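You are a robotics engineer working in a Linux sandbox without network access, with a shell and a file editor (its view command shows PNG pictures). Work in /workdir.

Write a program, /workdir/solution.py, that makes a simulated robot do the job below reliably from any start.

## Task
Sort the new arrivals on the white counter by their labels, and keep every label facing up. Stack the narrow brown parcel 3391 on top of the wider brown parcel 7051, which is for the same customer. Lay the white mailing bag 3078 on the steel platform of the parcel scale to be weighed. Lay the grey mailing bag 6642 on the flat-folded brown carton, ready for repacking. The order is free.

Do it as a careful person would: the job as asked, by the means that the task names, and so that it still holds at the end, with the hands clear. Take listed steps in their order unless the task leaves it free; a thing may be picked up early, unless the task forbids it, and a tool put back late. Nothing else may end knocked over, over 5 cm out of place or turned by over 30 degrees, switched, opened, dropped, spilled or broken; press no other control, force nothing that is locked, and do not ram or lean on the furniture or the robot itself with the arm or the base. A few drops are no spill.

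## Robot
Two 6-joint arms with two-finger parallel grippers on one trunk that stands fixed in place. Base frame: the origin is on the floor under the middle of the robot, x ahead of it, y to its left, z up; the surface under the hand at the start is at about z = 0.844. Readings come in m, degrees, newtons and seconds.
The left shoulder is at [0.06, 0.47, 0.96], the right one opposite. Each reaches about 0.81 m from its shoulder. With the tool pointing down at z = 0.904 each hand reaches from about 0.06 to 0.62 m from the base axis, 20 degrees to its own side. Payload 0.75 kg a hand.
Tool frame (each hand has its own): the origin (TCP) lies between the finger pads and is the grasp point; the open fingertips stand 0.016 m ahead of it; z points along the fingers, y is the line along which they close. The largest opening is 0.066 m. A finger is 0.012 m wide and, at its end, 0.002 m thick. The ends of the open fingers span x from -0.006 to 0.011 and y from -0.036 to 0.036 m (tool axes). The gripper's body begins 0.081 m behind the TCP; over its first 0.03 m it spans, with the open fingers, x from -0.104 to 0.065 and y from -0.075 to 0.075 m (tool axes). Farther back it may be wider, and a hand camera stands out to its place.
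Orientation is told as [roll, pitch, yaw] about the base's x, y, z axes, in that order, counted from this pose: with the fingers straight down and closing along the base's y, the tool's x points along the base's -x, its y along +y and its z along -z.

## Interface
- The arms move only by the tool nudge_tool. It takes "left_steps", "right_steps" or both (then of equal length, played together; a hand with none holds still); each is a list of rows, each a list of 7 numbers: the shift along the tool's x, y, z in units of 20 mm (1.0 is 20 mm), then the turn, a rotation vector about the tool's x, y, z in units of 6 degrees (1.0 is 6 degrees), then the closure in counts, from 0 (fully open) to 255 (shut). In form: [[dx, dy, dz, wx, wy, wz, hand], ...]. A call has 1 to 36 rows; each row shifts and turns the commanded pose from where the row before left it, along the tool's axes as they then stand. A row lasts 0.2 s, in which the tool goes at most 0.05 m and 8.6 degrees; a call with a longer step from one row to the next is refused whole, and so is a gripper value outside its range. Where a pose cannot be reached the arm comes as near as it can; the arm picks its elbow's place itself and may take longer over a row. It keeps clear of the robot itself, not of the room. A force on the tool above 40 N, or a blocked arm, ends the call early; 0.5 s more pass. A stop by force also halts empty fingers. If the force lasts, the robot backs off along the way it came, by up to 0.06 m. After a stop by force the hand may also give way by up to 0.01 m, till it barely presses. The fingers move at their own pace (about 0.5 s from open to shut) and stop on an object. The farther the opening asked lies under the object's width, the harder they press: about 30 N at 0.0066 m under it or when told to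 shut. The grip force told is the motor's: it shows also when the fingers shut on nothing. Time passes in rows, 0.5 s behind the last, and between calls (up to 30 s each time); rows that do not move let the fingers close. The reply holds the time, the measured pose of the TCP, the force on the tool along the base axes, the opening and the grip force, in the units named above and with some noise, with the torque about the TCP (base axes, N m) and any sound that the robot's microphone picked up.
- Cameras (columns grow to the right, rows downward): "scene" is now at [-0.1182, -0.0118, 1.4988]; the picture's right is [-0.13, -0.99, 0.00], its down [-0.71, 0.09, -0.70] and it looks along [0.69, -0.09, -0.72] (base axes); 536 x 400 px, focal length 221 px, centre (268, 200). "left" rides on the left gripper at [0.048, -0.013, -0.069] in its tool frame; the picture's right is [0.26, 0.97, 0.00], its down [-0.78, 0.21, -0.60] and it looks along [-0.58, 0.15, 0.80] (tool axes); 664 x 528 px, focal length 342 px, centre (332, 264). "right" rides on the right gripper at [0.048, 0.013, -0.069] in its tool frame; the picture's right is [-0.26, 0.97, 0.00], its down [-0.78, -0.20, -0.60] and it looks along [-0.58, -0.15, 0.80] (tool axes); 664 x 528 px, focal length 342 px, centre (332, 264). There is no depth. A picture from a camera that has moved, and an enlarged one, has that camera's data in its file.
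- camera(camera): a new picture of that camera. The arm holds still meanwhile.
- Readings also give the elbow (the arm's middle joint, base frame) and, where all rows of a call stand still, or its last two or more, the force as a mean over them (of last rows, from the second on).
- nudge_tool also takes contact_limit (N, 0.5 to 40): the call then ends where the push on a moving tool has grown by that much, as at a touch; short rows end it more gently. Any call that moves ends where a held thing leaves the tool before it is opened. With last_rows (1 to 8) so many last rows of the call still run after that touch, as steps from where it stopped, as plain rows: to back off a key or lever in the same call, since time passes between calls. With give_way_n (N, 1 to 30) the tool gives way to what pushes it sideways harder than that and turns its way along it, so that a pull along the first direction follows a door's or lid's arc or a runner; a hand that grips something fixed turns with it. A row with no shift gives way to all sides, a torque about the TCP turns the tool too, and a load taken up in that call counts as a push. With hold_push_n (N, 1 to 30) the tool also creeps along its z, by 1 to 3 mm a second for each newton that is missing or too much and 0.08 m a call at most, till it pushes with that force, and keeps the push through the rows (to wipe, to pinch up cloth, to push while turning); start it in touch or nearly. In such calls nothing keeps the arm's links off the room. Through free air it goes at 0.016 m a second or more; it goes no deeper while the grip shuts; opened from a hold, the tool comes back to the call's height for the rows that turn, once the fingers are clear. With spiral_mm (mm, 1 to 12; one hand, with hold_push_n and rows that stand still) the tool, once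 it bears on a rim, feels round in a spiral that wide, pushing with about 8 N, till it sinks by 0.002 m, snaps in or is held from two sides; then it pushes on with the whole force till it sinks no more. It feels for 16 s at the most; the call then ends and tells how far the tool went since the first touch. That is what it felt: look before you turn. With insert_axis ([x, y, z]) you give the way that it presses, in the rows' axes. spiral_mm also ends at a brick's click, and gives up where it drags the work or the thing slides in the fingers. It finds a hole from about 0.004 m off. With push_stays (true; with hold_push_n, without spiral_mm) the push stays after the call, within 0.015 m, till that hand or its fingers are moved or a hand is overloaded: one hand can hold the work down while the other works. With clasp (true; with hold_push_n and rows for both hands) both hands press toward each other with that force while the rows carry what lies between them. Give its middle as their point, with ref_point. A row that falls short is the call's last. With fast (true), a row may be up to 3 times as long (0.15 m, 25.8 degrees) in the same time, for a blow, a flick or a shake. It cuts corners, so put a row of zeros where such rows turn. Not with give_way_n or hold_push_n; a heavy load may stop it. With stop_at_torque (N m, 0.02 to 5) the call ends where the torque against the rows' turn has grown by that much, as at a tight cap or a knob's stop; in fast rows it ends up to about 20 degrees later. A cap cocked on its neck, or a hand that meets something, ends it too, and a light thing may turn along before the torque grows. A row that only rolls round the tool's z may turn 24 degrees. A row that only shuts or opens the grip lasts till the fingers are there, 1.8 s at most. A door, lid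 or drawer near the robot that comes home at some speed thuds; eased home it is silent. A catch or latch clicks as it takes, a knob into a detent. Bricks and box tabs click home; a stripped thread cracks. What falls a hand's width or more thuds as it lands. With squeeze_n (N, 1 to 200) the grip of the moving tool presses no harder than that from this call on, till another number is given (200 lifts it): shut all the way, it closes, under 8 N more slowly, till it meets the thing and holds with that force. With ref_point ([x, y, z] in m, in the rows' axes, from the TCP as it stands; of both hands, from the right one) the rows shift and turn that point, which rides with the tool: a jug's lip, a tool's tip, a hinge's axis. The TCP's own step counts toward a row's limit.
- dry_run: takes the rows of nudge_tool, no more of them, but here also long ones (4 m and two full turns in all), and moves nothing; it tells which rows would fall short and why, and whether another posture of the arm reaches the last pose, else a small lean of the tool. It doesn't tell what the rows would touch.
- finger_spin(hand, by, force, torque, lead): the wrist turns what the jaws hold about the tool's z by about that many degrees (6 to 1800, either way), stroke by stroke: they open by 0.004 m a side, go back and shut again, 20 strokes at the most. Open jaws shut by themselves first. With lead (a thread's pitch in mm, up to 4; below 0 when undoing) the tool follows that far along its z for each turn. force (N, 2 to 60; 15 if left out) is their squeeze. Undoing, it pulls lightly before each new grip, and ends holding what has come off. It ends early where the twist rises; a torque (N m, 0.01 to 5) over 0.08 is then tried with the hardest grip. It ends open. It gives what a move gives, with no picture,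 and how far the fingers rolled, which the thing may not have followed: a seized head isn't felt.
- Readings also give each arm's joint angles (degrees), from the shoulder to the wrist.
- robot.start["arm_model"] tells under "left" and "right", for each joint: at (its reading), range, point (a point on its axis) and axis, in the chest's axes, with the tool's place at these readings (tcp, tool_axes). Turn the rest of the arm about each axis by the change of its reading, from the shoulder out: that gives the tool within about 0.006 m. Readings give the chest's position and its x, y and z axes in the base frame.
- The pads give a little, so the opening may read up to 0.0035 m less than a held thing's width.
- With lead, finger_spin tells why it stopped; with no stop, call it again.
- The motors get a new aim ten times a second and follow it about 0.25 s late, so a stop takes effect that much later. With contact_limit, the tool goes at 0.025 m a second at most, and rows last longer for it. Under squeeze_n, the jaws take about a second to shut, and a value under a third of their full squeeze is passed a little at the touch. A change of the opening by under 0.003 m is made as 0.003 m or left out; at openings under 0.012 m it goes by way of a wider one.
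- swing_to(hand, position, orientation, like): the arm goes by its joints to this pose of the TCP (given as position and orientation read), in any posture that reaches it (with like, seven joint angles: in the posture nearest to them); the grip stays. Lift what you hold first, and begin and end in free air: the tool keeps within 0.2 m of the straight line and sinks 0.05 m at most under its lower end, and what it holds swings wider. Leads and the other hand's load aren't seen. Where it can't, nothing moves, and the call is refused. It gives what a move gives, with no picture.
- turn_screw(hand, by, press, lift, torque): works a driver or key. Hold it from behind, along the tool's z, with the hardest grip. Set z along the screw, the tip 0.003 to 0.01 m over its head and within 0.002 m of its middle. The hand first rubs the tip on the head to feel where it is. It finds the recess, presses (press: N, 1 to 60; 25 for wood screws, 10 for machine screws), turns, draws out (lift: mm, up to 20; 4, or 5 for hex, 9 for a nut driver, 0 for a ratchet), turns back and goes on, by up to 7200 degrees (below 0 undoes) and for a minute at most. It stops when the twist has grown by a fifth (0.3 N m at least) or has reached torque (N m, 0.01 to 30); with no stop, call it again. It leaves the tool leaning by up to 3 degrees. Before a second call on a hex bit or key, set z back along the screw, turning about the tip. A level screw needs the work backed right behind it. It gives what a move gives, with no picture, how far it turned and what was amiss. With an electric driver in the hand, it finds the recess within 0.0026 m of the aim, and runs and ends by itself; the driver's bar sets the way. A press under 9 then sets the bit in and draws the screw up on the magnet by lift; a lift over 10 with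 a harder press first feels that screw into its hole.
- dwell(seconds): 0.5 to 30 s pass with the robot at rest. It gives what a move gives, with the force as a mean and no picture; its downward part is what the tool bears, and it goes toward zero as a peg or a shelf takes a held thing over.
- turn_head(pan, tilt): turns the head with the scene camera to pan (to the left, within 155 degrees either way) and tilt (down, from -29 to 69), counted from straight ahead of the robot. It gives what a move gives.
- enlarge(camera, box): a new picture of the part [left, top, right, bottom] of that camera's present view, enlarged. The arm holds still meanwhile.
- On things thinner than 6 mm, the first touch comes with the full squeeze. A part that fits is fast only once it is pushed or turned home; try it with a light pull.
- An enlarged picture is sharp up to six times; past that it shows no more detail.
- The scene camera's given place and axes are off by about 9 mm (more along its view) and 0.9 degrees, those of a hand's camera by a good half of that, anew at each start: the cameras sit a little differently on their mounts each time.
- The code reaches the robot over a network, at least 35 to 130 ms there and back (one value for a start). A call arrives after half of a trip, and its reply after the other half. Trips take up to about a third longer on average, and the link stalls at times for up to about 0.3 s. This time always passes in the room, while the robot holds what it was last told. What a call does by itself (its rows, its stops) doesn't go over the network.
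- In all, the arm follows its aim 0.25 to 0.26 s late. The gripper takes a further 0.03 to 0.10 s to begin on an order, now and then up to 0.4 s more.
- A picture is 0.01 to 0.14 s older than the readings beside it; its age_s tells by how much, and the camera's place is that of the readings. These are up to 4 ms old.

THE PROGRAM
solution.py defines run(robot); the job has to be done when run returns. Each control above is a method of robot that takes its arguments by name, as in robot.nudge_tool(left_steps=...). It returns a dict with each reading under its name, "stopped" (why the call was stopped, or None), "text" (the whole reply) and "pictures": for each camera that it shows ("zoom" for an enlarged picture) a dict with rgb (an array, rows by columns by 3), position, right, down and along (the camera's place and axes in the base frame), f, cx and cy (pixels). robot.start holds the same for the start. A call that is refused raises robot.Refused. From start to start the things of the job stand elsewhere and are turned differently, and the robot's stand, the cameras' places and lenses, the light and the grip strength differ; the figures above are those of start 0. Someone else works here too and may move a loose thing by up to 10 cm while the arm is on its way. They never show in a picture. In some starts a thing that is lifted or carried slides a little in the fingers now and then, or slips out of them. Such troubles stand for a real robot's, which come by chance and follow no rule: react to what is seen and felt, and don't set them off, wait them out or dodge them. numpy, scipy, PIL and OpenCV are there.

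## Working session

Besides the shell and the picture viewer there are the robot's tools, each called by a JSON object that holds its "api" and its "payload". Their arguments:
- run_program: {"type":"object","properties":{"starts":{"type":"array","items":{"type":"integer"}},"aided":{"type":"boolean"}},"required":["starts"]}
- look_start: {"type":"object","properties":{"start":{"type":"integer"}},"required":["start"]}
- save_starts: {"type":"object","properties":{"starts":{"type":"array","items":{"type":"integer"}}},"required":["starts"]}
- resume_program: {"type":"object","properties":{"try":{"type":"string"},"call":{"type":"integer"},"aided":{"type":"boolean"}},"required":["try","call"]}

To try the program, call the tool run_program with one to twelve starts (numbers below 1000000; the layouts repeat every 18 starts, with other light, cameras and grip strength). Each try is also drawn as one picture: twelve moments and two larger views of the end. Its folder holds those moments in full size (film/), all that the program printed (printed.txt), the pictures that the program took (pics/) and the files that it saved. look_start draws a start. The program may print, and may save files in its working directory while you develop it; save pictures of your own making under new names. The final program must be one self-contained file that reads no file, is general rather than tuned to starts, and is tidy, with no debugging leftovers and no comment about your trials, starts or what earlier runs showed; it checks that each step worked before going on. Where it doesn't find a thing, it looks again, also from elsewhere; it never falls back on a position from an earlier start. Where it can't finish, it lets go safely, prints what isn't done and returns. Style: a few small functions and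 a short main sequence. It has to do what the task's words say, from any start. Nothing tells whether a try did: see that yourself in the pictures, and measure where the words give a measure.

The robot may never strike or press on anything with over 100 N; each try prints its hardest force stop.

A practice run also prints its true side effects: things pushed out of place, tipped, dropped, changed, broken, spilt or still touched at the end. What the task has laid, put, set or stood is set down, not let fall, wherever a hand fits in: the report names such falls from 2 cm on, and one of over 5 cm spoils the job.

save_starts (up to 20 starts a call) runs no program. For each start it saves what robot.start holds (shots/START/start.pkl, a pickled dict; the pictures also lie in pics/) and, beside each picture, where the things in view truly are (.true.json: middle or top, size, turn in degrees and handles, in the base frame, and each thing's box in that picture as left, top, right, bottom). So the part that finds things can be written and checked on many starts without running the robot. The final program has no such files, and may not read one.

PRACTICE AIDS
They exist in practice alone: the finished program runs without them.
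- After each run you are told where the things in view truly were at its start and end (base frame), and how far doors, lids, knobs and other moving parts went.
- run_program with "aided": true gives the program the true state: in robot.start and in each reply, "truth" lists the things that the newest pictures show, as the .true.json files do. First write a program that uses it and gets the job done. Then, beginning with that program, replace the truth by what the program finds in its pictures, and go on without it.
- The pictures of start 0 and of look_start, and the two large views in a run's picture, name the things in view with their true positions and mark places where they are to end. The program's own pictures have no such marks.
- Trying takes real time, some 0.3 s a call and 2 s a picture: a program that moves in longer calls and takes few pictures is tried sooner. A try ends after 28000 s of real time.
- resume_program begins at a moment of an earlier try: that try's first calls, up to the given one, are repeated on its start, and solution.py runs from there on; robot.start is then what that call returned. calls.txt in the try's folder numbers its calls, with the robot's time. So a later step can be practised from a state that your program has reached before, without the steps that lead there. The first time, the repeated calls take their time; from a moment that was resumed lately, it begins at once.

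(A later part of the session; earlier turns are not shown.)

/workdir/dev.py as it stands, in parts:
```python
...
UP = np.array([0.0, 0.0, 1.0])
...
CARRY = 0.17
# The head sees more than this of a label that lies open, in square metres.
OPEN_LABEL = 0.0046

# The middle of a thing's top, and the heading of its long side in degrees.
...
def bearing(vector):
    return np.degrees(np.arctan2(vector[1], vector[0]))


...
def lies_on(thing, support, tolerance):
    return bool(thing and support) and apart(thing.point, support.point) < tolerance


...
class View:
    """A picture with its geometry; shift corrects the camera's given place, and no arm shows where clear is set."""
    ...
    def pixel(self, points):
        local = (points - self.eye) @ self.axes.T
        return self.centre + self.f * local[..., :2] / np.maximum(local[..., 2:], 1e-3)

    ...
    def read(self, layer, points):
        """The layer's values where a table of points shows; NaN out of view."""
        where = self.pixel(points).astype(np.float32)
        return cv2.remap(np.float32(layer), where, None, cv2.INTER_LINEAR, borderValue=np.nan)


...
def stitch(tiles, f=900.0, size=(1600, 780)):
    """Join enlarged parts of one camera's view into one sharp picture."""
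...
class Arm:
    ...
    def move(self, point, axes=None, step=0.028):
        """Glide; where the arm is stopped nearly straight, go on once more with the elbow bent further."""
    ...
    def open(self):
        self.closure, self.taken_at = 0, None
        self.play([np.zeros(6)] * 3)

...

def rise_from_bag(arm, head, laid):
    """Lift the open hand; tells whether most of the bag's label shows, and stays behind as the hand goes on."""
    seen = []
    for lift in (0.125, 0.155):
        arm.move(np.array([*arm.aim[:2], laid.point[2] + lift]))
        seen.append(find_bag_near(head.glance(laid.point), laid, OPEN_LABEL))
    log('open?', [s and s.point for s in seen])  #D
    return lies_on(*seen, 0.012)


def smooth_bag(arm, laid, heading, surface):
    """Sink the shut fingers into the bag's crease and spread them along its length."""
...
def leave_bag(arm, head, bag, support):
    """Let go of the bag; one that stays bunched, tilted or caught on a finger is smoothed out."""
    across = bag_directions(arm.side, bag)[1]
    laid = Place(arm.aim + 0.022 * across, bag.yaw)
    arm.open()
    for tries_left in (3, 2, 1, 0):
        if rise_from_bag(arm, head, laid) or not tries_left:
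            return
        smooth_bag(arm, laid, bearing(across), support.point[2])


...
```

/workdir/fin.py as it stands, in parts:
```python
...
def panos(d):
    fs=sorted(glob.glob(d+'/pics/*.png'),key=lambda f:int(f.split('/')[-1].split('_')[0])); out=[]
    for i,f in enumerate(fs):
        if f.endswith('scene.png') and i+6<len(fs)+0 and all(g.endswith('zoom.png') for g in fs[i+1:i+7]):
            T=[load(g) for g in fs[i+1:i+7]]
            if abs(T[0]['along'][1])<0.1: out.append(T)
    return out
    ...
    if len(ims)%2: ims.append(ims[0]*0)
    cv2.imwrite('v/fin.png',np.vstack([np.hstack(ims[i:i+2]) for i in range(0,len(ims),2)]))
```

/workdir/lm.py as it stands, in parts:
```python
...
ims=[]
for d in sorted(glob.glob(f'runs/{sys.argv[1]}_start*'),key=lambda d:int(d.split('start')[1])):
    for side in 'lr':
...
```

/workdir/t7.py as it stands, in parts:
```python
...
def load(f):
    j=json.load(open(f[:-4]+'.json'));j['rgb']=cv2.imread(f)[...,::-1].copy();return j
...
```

```bash
cd /workdir && sed -n '/^pinch/,/^panorama/p' runs/073_start87017/log.txt | grep -v patch | head -42 | cut -c1-165
```

```text
pinch 0
pose -90.0 0.044 0.6327 -90.0 27
  l 78.6 aim [0.6029, 0.3548, 0.99] err [0.1, 1.7, -1.7] [-0.3, 0.5, 0.7] F [-29.1, 1.1, -7.1] gap 0.066 0.1 q [2, 42, 0, 44, 27, 93, -85]  
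look [-0.901, -1.3022, 0.1865]
  l 80.5 aim [0.6248, 0.3539, 0.92] err [-1.7, 0.3, -0.6] [-0.4, 0.7, 0.0] F [-25.5, 1.7, -2.0] gap 0.066 0.0 q [2, 49, 0, 44, 27, 87, -89]  
glance [0.0264, 0.0082, 0.006]
bag [0.682, 0.346, 0.87] glance [0.681, 0.334, 0.87] 90.0
look [-0.3974, -1.2502, 0.7334]
bag [0.682, 0.346, 0.87] hand [0.67, 0.352, 0.87] 90.0
pose -90.0 0.044 0.2304 -90.0 12
  l 82.1 aim [0.6046, 0.3523, 0.955] err [0.1, 0.1, -25.3] [-0.6, 2.6, 0.0] F [-4.0, 0.6, -9.0] gap 0.066 0.1 q [8, 46, 0, 43, 13, 91, -82]  
  l 83.3 aim [0.6154, 0.3508, 0.92] err [-0.7, -0.6, 0.0] [-0.5, 0.6, 0.2] F [-15.2, 1.5, 0.7] gap 0.066 0.0 q [8, 48, 0, 43, 12, 88, -82]  
  l 85.2 aim [0.626, 0.3493, 0.87] err [1.0, -0.5, 3.0] [-0.5, 0.1, 0.1] F [1.3, 0.4, 5.0] gap 0.066 0.0 q [8, 52, 0, 43, 12, 83, -83]  
  l 86.0 aim [0.626, 0.3493, 0.866] err [1.5, -0.5, 3.7] [-0.5, -0.0, 0.1] F [9.3, 0.0, 5.5] gap 0.066 0.0 q [8, 52, 0, 43, 12, 82, -84]  
  l 86.8 aim [0.626, 0.3493, 0.862] err [1.6, -0.7, 4.3] [-0.4, -0.2, 0.1] F [7.2, -0.1, 6.5] gap 0.066 0.0 q [8, 52, 0, 44, 12, 82, -84]  
  l 87.6 aim [0.626, 0.3493, 0.858] err [1.9, -0.7, 5.4] [-0.5, -0.3, 0.2] F [11.6, -0.9, 9.3] gap 0.0658 0.0 q [8, 52, 0, 44, 12, 81, -84]  
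  l 88.4 aim [0.626, 0.3493, 0.854] err [3.1, -0.9, 8.7] [-0.6, -0.7, 0.1] F [15.5, -1.3, 12.9] gap 0.0655 0.0 q [8, 52, 0, 45, 12, 80, -84]  
  l 89.3 aim [0.626, 0.3493, 0.85] err [3.6, -1.0, 12.5] [-0.7, -1.0, 0.0] F [20.7, -1.6, 17.4] gap 0.0658 0.0 q [8, 52, 0, 45, 12, 80, -84]  
down 18.5
  l 91.9 aim [0.626, 0.3493, 0.85] err [5.1, -3.1, 13.7] [-1.2, -1.7, 0.4] F [6.9, 0.5, 11.7] gap 0.0108 33.1 q [8, 52, 0, 46, 13, 79, -84]  
  l 96.3 aim [0.5517, 0.3597, 1.068] err [4.4, -0.3, -22.4] [-0.1, 2.4, -0.2] F [3.0, -1.5, -8.9] gap 0.0082 30.6 q [8, 34, 0, 44, 13, 103, -80]  
  l 97.5 aim [0.5043, 0.3809, 1.058] err [4.0, -1.1, -14.3] [-0.4, 1.9, -0.0] F [23.4, -2.4, 5.8] gap 0.0082 30.1 q [6, 20, 0, 67, 12, 94, -83]  
glance [0.0264, 0.0082, 0.006]
keys [0.3173, 0.4726, 0.878] [0.3136, 0.3057, 0.878]
target [0.4597, 0.3866, 0.888] glance [0.4604, 0.3859, 0.888] 88.7088
  l 99.0 aim [0.4943, 0.3809, 1.018] err [2.3, 0.6, -13.8] [-0.3, 2.0, 0.1] F [21.9, -1.7, 3.3] gap 0.0077 29.2 q [6, 18, 0, 78, 12, 85, -85]  
  l 101.4 aim [0.4113, 0.3809, 0.966] err [2.6, 1.4, -8.1] [-0.4, 1.4, 0.1] F [17.1, -1.2, 1.7] gap 0.0079 29.3 q [7, 4, 0, 106, 13, 70, -87]  
  l 102.8 aim [0.4373, 0.3809, 0.928] err [-4.2, -0.8, -0.3] [-0.5, 0.5, -0.1] F [-15.7, 1.8, 0.0] gap 0.0074 28.0 q [7, 9, 0, 106, 14, 65, -89]  
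  l 104.8 aim [0.4373, 0.3809, 0.928] err [-3.8, -1.1, -0.5] [-0.6, 0.3, -0.3] F [-0.1, -1.0, -0.9] gap 0.066 0.1 q [7, 9, 0, 106, 14, 65, -89]  
  l 106.4 aim [0.4373, 0.3809, 1.053] err [0.5, -0.8, -14.3] [-0.7, 1.9, -0.4] F [-2.1, -0.1, -9.0] gap 0.066 0.1 q [7, 6, 0, 88, 13, 87, -84]  
glance [0.0264, 0.0082, 0.006]
  l 107.5 aim [0.4373, 0.3809, 1.083] err [1.4, -0.3, -13.6] [-0.7, 1.9, -0.4] F [-1.3, 0.1, -9.6] gap 0.066 0.1 q [7, 6, 0, 82, 13, 92, -83]  
glance [0.0264, 0.0082, 0.006]
open? [array([0.54216906, 0.38332774, 0.928     ]), array([0.54210288, 0.37980326, 0.928     ])]
  l 111.7 aim [0.27, 0.47, 1.12] err [3.8, 0.7, -2.9] [-1.1, 0.1, -0.6] F [10.3, -0.5, 7.6] gap 0.066 0.1 q [-1, -26, 0, 104, 1, 102, -2]  
  r 112.5 aim [0.27, -0.47, 1.12] err [1.8, -2.4, -1.0] [1.1, 0.1, -0.2] F [9.8, 1.0, 5.5] gap 0.066 0.0 q [-2, -26, 0, 104, 1, 102, -1]  
panorama [0.4631, -0.2273, 0.8498, 0.0, 0.0, -86.8129] 0.9495 [0.0262, 0.0082, 0.0063]
pinch 0
pose -90.0 0.028 0.0 -90.0 0
  l 121.1 aim [0.5111, 0.3775, 1.05] err [-1.8, 1.6, -0.8] [-0.8, 0.1, 0.5] F [-21.1, 4.6, -10.5] gap 0.066 0.0 q [11, 20, 0, 64, 1, 95, -78]  
look [-0.8679, -0.4637, 0.0021]
  l 122.9 aim [0.5111, 0.3775, 0.98] err [1.5, -0.2, 4.1] [-0.8, -0.2, 0.3] F [4.4, -0.7, 7.6] gap 0.066 0.0 q [11, 21, 0, 76, 1, 83, -79]  
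```

View /workdir/runs/073_start87017/film.png

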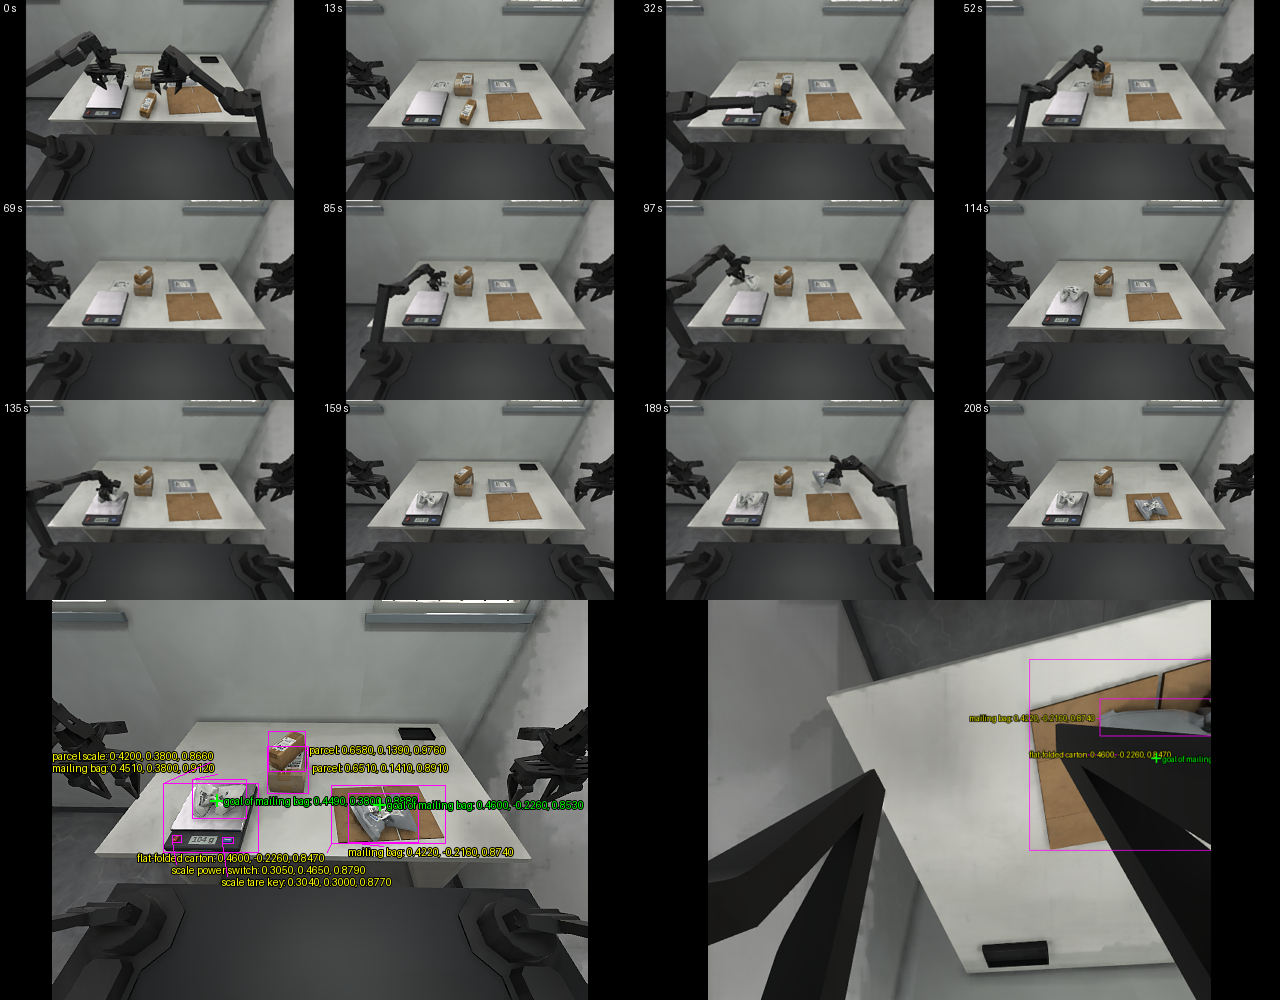

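```bash
cd /workdir && python3 - <<'EOF'
s=open('dev.py').read()
def rep(a,b):
    global s
    assert s.count(a)==1,(a,s.count(a))
    s=s.replace(a,b)
rep('''# The head sees more than this of a label that lies open, in square metres.
OPEN_LABEL = 0.0046
''','''# How much of a laid bag's label has to show, in square metres; less will do after each smoothing.
OPEN_LABEL = (0.0056, 0.0044, 0.0036)
''')
rep('''def rise_from_bag(arm, head, laid):
    """Lift the open hand; tells whether most of the bag's label shows, and stays behind as the hand goes on."""''',
'''def rise_from_bag(arm, head, laid, least_area):
    """Lift the open hand; tells whether enough of the bag's label shows, and stays behind as the hand goes on."""''')
rep("laid, OPEN_LABEL))","laid, least_area))")
rep("lies_on(*seen, 0.012)","lies_on(*seen, 0.02)")
rep('''    for tries_left in (3, 2, 1, 0):
        if rise_from_bag(arm, head, laid) or not tries_left:
            return
        smooth_bag(arm, laid, bearing(across), support.point[2])
''','''    for least_area in OPEN_LABEL:
        if rise_from_bag(arm, head, laid, least_area):
            return
        smooth_bag(arm, laid, bearing(across), support.point[2])
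    arm.move(arm.aim + 0.15 * UP)
''')
open('dev.py','w').write(s)
EOF
cp dev.py dev_074.py; grep -v '#D$' dev.py > solution.py
wc -l solution.py; awk 'length>120' solution.py; grep -n "log(\|open(\|import\|print(" solution.py | grep -v "np.log\|arm.open\|self.open\|def open"; python3 -m pyflakes solution.py 2>&1 | head; python3 -c "import solution"; md5sum solution.py; ls runs | grep -o 'start[0-9]*' | sed 's/start//' | sort -n | uniq | awk '$1>125 && $1<1000'; sed -n '/^def rise_from_bag/,/^# -.*the job/p' solution.py
```

```text
776 solution.py
2:from collections import Counter, namedtuple
3:from contextlib import suppress
5:import cv2
6:import numpy as np
7:from scipy.optimize import differential_evolution
8:from scipy.spatial.transform import Rotation
773:            print(f"Looking again: {why}")
776:    print("Not done: " + "; ".join(WORDS[name] for name in undone) if undone else "All sorted.")
python3.13: No module named pyflakes
569708c3e350c70b8165fab24e49065a  solution.py
def rise_from_bag(arm, head, laid, least_area):
    """Lift the open hand; tells whether enough of the bag's label shows, and stays behind as the hand goes on."""
    seen = []
    for lift in (0.125, 0.155):
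        arm.move(np.array([*arm.aim[:2], laid.point[2] + lift]))
        seen.append(find_bag_near(head.glance(laid.point), laid, least_area))
    return lies_on(*seen, 0.02)


def smooth_bag(arm, laid, heading, surface):
    """Sink the shut fingers into the bag's crease and spread them along its length."""
    arm.closure = 255
    arm.move(laid.point + 0.1 * UP, leaning(heading, 0))
    arm.move(laid.point, step=0.012)
    arm.touch_down(surface + 0.022, 0.008)
    arm.open()


def leave_bag(arm, head, bag, support):
    """Let go of the bag; one that stays bunched, tilted or caught on a finger is smoothed out."""
    across = bag_directions(arm.side, bag)[1]
    laid = Place(arm.aim + 0.022 * across, bag.yaw)
    arm.open()
    for least_area in OPEN_LABEL:
        if rise_from_bag(arm, head, laid, least_area):
            return
        smooth_bag(arm, laid, bearing(across), support.point[2])
    arm.move(arm.aim + 0.15 * UP)


def move_bag(arms, head, colour, bag, support, creased, earlier):
    def find_support(view):
        return find_platform(view) if colour == "white" else find_box(view, CARTON, 0.4, near=support.point)

    arm = arms["left" if bag.point[1] + support.point[1] > 0 else "right"]
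    flat = colour not in creased
    short = 0.044 + 0.004 * earlier if flat else 0.028
    bag = hover_over_bag(arm, head, bag, short)
    pinch_bag(arm, bag, short)
    creased[colour] = bag.yaw
    arm.move(np.array([*arm.aim[:2], support.point[2] + CARRY + 0.01]), step=0.012)
    if arm.gap < 0.003 and lies_on(bag, find_bag_near(head.glance(bag.point), bag), 0.04):
        arm.open()
        if flat:
            del creased[colour]
        raise Setback(f"the fingers missed the {colour} bag")
    lay_bag(arm, head, bag, support, find_support)
    leave_bag(arm, head, bag, support)


# ---------------------------------------------------------------- the job
```

{"api": "run_program", "payload": {"starts": [504,505,506,507,508,509,510,511,512]}}

```text
start 504: the program ran to its end; ended at 161 s after 146 calls; force stops 0; side effects: none; picture: runs/074_start504/film.png
truly, at the start (base frame, m): parcel middle [0.368, -0.059, 0.881], turned 175.0 degrees; parcel middle [0.557, -0.042, 0.891], turned -128.0 degrees; mailing bag middle [0.624, 0.199, 0.854]; scale platform top [0.399, 0.23, 0.888], turned -90.0 degrees; mailing bag middle [0.641, -0.33, 0.857]; flat-folded carton middle [0.38, -0.37, 0.847], turned -90.0 degrees; scale tare key middle [0.254, 0.15, 0.877], slid to -0.0 (shut 0.0, open 0.002); parcel scale middle [0.37, 0.23, 0.866], turned -90.0 degrees; scale power switch middle [0.255, 0.315, 0.879], turned to 12.0 degrees (shut -12.0, open 12.0)
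truly, at the end (base frame, m): parcel middle [0.55, -0.038, 0.976], turned 128.0 degrees; parcel middle [0.557, -0.042, 0.891], turned -128.0 degrees; mailing bag middle [0.407, 0.219, 0.906]; scale platform top [0.399, 0.23, 0.888], turned -90.0 degrees; mailing bag middle [0.396, -0.357, 0.874]; flat-folded carton middle [0.38, -0.37, 0.847], turned -90.0 degrees; scale power switch middle [0.255, 0.315, 0.879], turned to 12.0 degrees (shut -12.0, open 12.0); parcel scale middle [0.37, 0.23, 0.866], turned -90.0 degrees; scale tare key middle [0.254, 0.15, 0.877], slid to -0.0 (shut 0.0, open 0.002)
truly, parts that move: scale tare key slides from 0 (shut) to 2 (open) mm: -0 at the start, -0 to -0 on the way, -0 at the end; scale power switch turns from -12 (shut) to 12 (open) degrees: 12 at the start, 12 to 12 on the way, 12 at the end
All sorted.

start 505: the program ran to its end; ended at 217 s after 194 calls; force stops 0; side effects: none; picture: runs/074_start505/film.png
truly, at the start (base frame, m): parcel middle [0.466, 0.11, 0.881], turned -46.0 degrees; parcel middle [0.679, 0.057, 0.891], turned -68.0 degrees; mailing bag middle [0.624, 0.299, 0.854]; scale platform top [0.399, 0.33, 0.888], turned -90.0 degrees; mailing bag middle [0.638, -0.232, 0.855]; flat-folded carton middle [0.396, -0.331, 0.847], turned -77.0 degrees; scale tare key middle [0.254, 0.25, 0.877], slid to -0.0 (shut 0.0, open 0.002); parcel scale middle [0.37, 0.33, 0.866], turned -90.0 degrees; scale power switch middle [0.255, 0.415, 0.879], turned to 12.0 degrees (shut -12.0, open 12.0)
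truly, at the end (base frame, m): parcel middle [0.667, 0.063, 0.976], turned 56.0 degrees; parcel middle [0.679, 0.057, 0.891], turned -68.0 degrees; mailing bag middle [0.403, 0.322, 0.91]; mailing bag middle [0.438, -0.293, 0.877]; flat-folded carton middle [0.396, -0.331, 0.847], turned -77.0 degrees; scale power switch middle [0.255, 0.415, 0.879], turned to 12.0 degrees (shut -12.0, open 12.0); parcel scale middle [0.37, 0.33, 0.866], turned -90.0 degrees; scale tare key middle [0.254, 0.25, 0.877], slid to -0.0 (shut 0.0, open 0.002)
truly, parts that move: scale tare key slides from 0 (shut) to 2 (open) mm: -0 at the start, -0 to -0 on the way, -0 at the end; scale power switch turns from -12 (shut) to 12 (open) degrees: 12 at the start, 12 to 12 on the way, 12 at the end
Looking again: stopped in row 4 (left hand): the held thing left the tool; the commanded pose is now the measured one
All sorted.

start 506: the program ran to its end; ended at 140 s after 140 calls; force stops 0; side effects: none; picture: runs/074_start506/film.png
truly, at the start (base frame, m): parcel middle [0.309, -0.114, 0.881], turned 157.0 degrees; parcel middle [0.531, -0.09, 0.891], turned 164.0 degrees; mailing bag middle [0.624, 0.148, 0.854]; scale platform top [0.399, 0.18, 0.888], turned -90.0 degrees; mailing bag middle [0.638, -0.382, 0.855]; flat-folded carton middle [0.413, -0.419, 0.847], turned -85.0 degrees; scale tare key middle [0.254, 0.1, 0.877], slid to -0.0 (shut 0.0, open 0.002); parcel scale middle [0.37, 0.18, 0.866], turned -90.0 degrees; scale power switch middle [0.255, 0.265, 0.879], turned to 12.0 degrees (shut -12.0, open 12.0)
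truly, at the end (base frame, m): parcel middle [0.541, -0.093, 0.976], turned 165.0 degrees; parcel middle [0.531, -0.09, 0.891], turned 164.0 degrees; mailing bag middle [0.406, 0.178, 0.91]; scale platform top [0.399, 0.18, 0.888], turned -90.0 degrees; mailing bag middle [0.425, -0.41, 0.878]; flat-folded carton middle [0.413, -0.419, 0.847], turned -85.0 degrees; scale power switch middle [0.255, 0.265, 0.879], turned to 12.0 degrees (shut -12.0, open 12.0); parcel scale middle [0.37, 0.18, 0.866], turned -90.0 degrees; scale tare key middle [0.254, 0.1, 0.877], slid to -0.0 (shut 0.0, open 0.002)
truly, parts that move: scale tare key slides from 0 (shut) to 2 (open) mm: -0 at the start, -0 to -0 on the way, -0 at the end; scale power switch turns from -12 (shut) to 12 (open) degrees: 12 at the start, 12 to 12 on the way, 12 at the end
All sorted.

start 507: the program ran to its end; ended at 167 s after 157 calls; force stops 0; side effects: none; picture: runs/074_start507/film.png
truly, at the start (base frame, m): parcel middle [0.308, 0.119, 0.881], turned -46.0 degrees; parcel middle [0.656, 0.138, 0.891], turned 90.0 degrees; mailing bag middle [0.624, 0.349, 0.854]; scale platform top [0.399, 0.38, 0.888], turned -90.0 degrees; mailing bag middle [0.639, -0.183, 0.854]; flat-folded carton middle [0.421, -0.277, 0.847], turned 114.0 degrees; scale tare key middle [0.254, 0.3, 0.877], slid to -0.0 (shut 0.0, open 0.002); parcel scale middle [0.37, 0.38, 0.866], turned -90.0 degrees; scale power switch middle [0.255, 0.465, 0.879], turned to 12.0 degrees (shut -12.0, open 12.0)
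truly, at the end (base frame, m): parcel middle [0.67, 0.133, 0.976], turned 79.0 degrees; parcel middle [0.656, 0.138, 0.891], turned 91.0 degrees; mailing bag middle [0.421, 0.38, 0.906]; scale platform top [0.399, 0.38, 0.888], turned -90.0 degrees; mailing bag middle [0.42, -0.272, 0.872]; flat-folded carton middle [0.421, -0.277, 0.847], turned 114.0 degrees; scale power switch middle [0.255, 0.465, 0.879], turned to 12.0 degrees (shut -12.0, open 12.0); parcel scale middle [0.37, 0.38, 0.866], turned -90.0 degrees; scale tare key middle [0.254, 0.3, 0.877], slid to -0.0 (shut 0.0, open 0.002)
truly, parts that move: scale tare key slides from 0 (shut) to 2 (open) mm: -0 at the start, -0 to -0 on the way, -0 at the end; scale power switch turns from -12 (shut) to 12 (open) degrees: 12 at the start, 12 to 12 on the way, 12 at the end
All sorted.

start 508: the program ran to its end; ended at 180 s after 172 calls; force stops 0; side effects: none; picture: runs/074_start508/film.png
truly, at the start (base frame, m): parcel middle [0.396, -0.112, 0.881], turned 135.0 degrees; parcel middle [0.592, -0.085, 0.891], turned -172.0 degrees; mailing bag middle [0.624, 0.149, 0.854]; scale platform top [0.399, 0.18, 0.888], turned -90.0 degrees; mailing bag middle [0.641, -0.38, 0.857]; flat-folded carton middle [0.38, -0.42, 0.847], turned -90.0 degrees; scale power switch middle [0.255, 0.265, 0.879], turned to 12.0 degrees (shut -12.0, open 12.0); parcel scale middle [0.37, 0.18, 0.866], turned -90.0 degrees; scale tare key middle [0.254, 0.1, 0.877], slid to -0.0 (shut 0.0, open 0.002)
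truly, at the end (base frame, m): parcel middle [0.595, -0.09, 0.976], turned 145.0 degrees; parcel middle [0.592, -0.085, 0.891], turned -172.0 degrees; mailing bag middle [0.39, 0.176, 0.913]; mailing bag middle [0.377, -0.412, 0.871]; flat-folded carton middle [0.38, -0.42, 0.847], turned -90.0 degrees; scale power switch middle [0.255, 0.265, 0.879], turned to 12.0 degrees (shut -12.0, open 12.0); parcel scale middle [0.37, 0.18, 0.866], turned -90.0 degrees; scale tare key middle [0.254, 0.1, 0.877], slid to -0.0 (shut 0.0, open 0.002)
truly, parts that move: scale power switch turns from -12 (shut) to 12 (open) degrees: 12 at the start, 12 to 12 on the way, 12 at the end; scale tare key slides from 0 (shut) to 2 (open) mm: -0 at the start, -0 to -0 on the way, -0 at the end
All sorted.

start 509: the program ran to its end; ended at 179 s after 169 calls; force stops 0; side effects: none; picture: runs/074_start509/film.png
truly, at the start (base frame, m): parcel middle [0.369, 0.084, 0.881], turned 74.0 degrees; parcel middle [0.651, 0.141, 0.891], turned 88.0 degrees; mailing bag middle [0.674, 0.348, 0.854]; scale platform top [0.449, 0.38, 0.888], turned -90.0 degrees; mailing bag middle [0.688, -0.182, 0.855]; flat-folded carton middle [0.46, -0.226, 0.847], turned -86.0 degrees; scale tare key middle [0.304, 0.3, 0.877], slid to -0.0 (shut 0.0, open 0.002); parcel scale middle [0.42, 0.38, 0.866], turned -90.0 degrees; scale power switch middle [0.305, 0.465, 0.879], turned to 12.0 degrees (shut -12.0, open 12.0)
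truly, at the end (base frame, m): parcel middle [0.651, 0.144, 0.976], turned 85.0 degrees; parcel middle [0.651, 0.141, 0.891], turned 88.0 degrees; mailing bag middle [0.462, 0.372, 0.908]; mailing bag middle [0.476, -0.205, 0.879]; flat-folded carton middle [0.46, -0.226, 0.847], turned -86.0 degrees; scale power switch middle [0.305, 0.465, 0.879], turned to 12.0 degrees (shut -12.0, open 12.0); scale tare key middle [0.304, 0.3, 0.877], slid to -0.0 (shut 0.0, open 0.002); parcel scale middle [0.42, 0.38, 0.866], turned -90.0 degrees
truly, parts that move: scale tare key slides from 0 (shut) to 2 (open) mm: -0 at the start, -0 to -0 on the way, -0 at the end; scale power switch turns from -12 (shut) to 12 (open) degrees: 12 at the start, 12 to 12 on the way, 12 at the end
Looking again: the narrow parcel is not under the hand
All sorted.

start 510: the program ran to its end; ended at 219 s after 196 calls; force stops 0; side effects: none; picture: runs/074_start510/film.png
truly, at the start (base frame, m): parcel middle [0.393, 0.126, 0.881], turned 58.0 degrees; parcel middle [0.66, 0.112, 0.891], turned 47.0 degrees; mailing bag middle [0.624, 0.348, 0.854]; scale platform top [0.399, 0.38, 0.888], turned -90.0 degrees; mailing bag middle [0.638, -0.182, 0.855]; flat-folded carton middle [0.394, -0.308, 0.847], turned -90.0 degrees; scale tare key middle [0.254, 0.3, 0.877], slid to -0.0 (shut 0.0, open 0.002); parcel scale middle [0.37, 0.38, 0.866], turned -90.0 degrees; scale power switch middle [0.255, 0.465, 0.879], turned to 12.0 degrees (shut -12.0, open 12.0)
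truly, at the end (base frame, m): parcel middle [0.662, 0.129, 0.976], turned 61.0 degrees; parcel middle [0.66, 0.112, 0.891], turned 47.0 degrees; mailing bag middle [0.406, 0.363, 0.909]; scale platform top [0.399, 0.38, 0.888], turned -90.0 degrees; mailing bag middle [0.433, -0.323, 0.881]; flat-folded carton middle [0.394, -0.308, 0.847], turned -90.0 degrees; scale power switch middle [0.255, 0.465, 0.879], turned to 12.0 degrees (shut -12.0, open 12.0); parcel scale middle [0.37, 0.38, 0.866], turned -90.0 degrees; scale tare key middle [0.254, 0.3, 0.877], slid to -0.0 (shut 0.0, open 0.002)
truly, parts that move: scale tare key slides from 0 (shut) to 2 (open) mm: -0 at the start, -0 to -0 on the way, -0 at the end; scale power switch turns from -12 (shut) to 12 (open) degrees: 12 at the start, 12 to 12 on the way, 12 at the end
Looking again: the narrow parcel is not under the hand
All sorted.

start 511: the program ran to its end; ended at 144 s after 145 calls; force stops 0; side effects: none; picture: runs/074_start511/film.png
truly, at the start (base frame, m): parcel middle [0.403, 0.067, 0.881], turned -96.0 degrees; parcel middle [0.655, 0.071, 0.891], turned 1.0 degrees; mailing bag middle [0.624, 0.299, 0.854]; scale platform top [0.399, 0.33, 0.888], turned -90.0 degrees; mailing bag middle [0.638, -0.232, 0.855]; flat-folded carton middle [0.392, -0.323, 0.847], turned -94.0 degrees; scale tare key middle [0.254, 0.25, 0.877], slid to -0.0 (shut 0.0, open 0.002); parcel scale middle [0.37, 0.33, 0.866], turned -90.0 degrees; scale power switch middle [0.255, 0.415, 0.879], turned to 12.0 degrees (shut -12.0, open 12.0)
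truly, at the end (base frame, m): parcel middle [0.659, 0.079, 0.976], turned -140.0 degrees; parcel middle [0.655, 0.071, 0.891], turned 1.0 degrees; mailing bag middle [0.414, 0.332, 0.906]; scale platform top [0.399, 0.33, 0.888], turned -90.0 degrees; mailing bag middle [0.388, -0.31, 0.874]; flat-folded carton middle [0.392, -0.323, 0.847], turned -94.0 degrees; scale power switch middle [0.255, 0.415, 0.879], turned to 12.0 degrees (shut -12.0, open 12.0); parcel scale middle [0.37, 0.33, 0.866], turned -90.0 degrees; scale tare key middle [0.254, 0.25, 0.877], slid to -0.0 (shut 0.0, open 0.002)
truly, parts that move: scale tare key slides from 0 (shut) to 2 (open) mm: -0 at the start, -0 to -0 on the way, -0 at the end; scale power switch turns from -12 (shut) to 12 (open) degrees: 12 at the start, 12 to 12 on the way, 12 at the end
All sorted.

start 512: the program ran to its end; ended at 206 s after 189 calls; force stops 0; side effects: none; picture: runs/074_start512/film.png
truly, at the start (base frame, m): parcel middle [0.395, -0.016, 0.881], turned 44.0 degrees; parcel middle [0.619, -0.05, 0.891], turned 52.0 degrees; mailing bag middle [0.624, 0.199, 0.854]; scale platform top [0.399, 0.23, 0.888], turned -90.0 degrees; mailing bag middle [0.641, -0.33, 0.857]; flat-folded carton middle [0.38, -0.37, 0.847], turned -90.0 degrees; scale tare key middle [0.254, 0.15, 0.877], slid to -0.0 (shut 0.0, open 0.002); parcel scale middle [0.37, 0.23, 0.866], turned -90.0 degrees; scale power switch middle [0.255, 0.315, 0.879], turned to 12.0 degrees (shut -12.0, open 12.0)
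truly, at the end (base frame, m): parcel middle [0.61, -0.043, 0.976], turned -77.0 degrees; parcel middle [0.62, -0.049, 0.891], turned 52.0 degrees; mailing bag middle [0.405, 0.26, 0.916]; scale platform top [0.399, 0.23, 0.888], turned -90.0 degrees; mailing bag middle [0.359, -0.327, 0.873]; flat-folded carton middle [0.38, -0.37, 0.847], turned -90.0 degrees; scale power switch middle [0.255, 0.315, 0.879], turned to 12.0 degrees (shut -12.0, open 12.0); parcel scale middle [0.37, 0.23, 0.866], turned -90.0 degrees; scale tare key middle [0.254, 0.15, 0.877], slid to -0.0 (shut 0.0, open 0.002)
truly, parts that move: scale tare key slides from 0 (shut) to 2 (open) mm: -0 at the start, -0 to -0 on the way, -0 at the end; scale power switch turns from -12 (shut) to 12 (open) degrees: 12 at the start, 12 to 12 on the way, 12 at the end
All sorted.
```

```bash
cd /workdir && cat > fz.py <<'EOF'
"""python3 fz.py RUN: end state from the last straight-ahead panorama, cropped round the things (no log needed)"""
import sys,glob,numpy as np,cv2
import dev,fin
ims=[]
for d in sorted(glob.glob(f'runs/{sys.argv[1]}_start*'),key=lambda d:int(d.split('start')[1])):
    p=dev.stitch(fin.panos(d)[-1]); v=dev.View(p)
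    y=np.load(f'runs/_y.npy')[int(d.split('start')[1])%18]
    u=v.pixel(np.array([0.47,y-0.29,0.9]))
    im=cv2.getRectSubPix(p['rgb'],(1060,500),(float(u[0]),float(u[1])))
    im=cv2.resize(im,None,fx=0.55,fy=0.55,interpolation=cv2.INTER_AREA)
    cv2.putText(im,d[5:],(5,18),0,0.6,(0,0,255),2); ims.append(im)
while len(ims)%3: ims.append(ims[0]*0)
cv2.imwrite('v/fin.png',np.vstack([np.hstack(ims[i:i+3]) for i in range(0,len(ims),3)]))
EOF
sed -i "s#np.load(f'runs/_y.npy')#[.23,.33,.18,.38,.18,.38,.38,.33,.23]+[.28]*9#; s#y=\(.*\)\[int(d#y=(\1)[int(d#" fz.py && python3 fz.py 074
```

```text
(no output)
```

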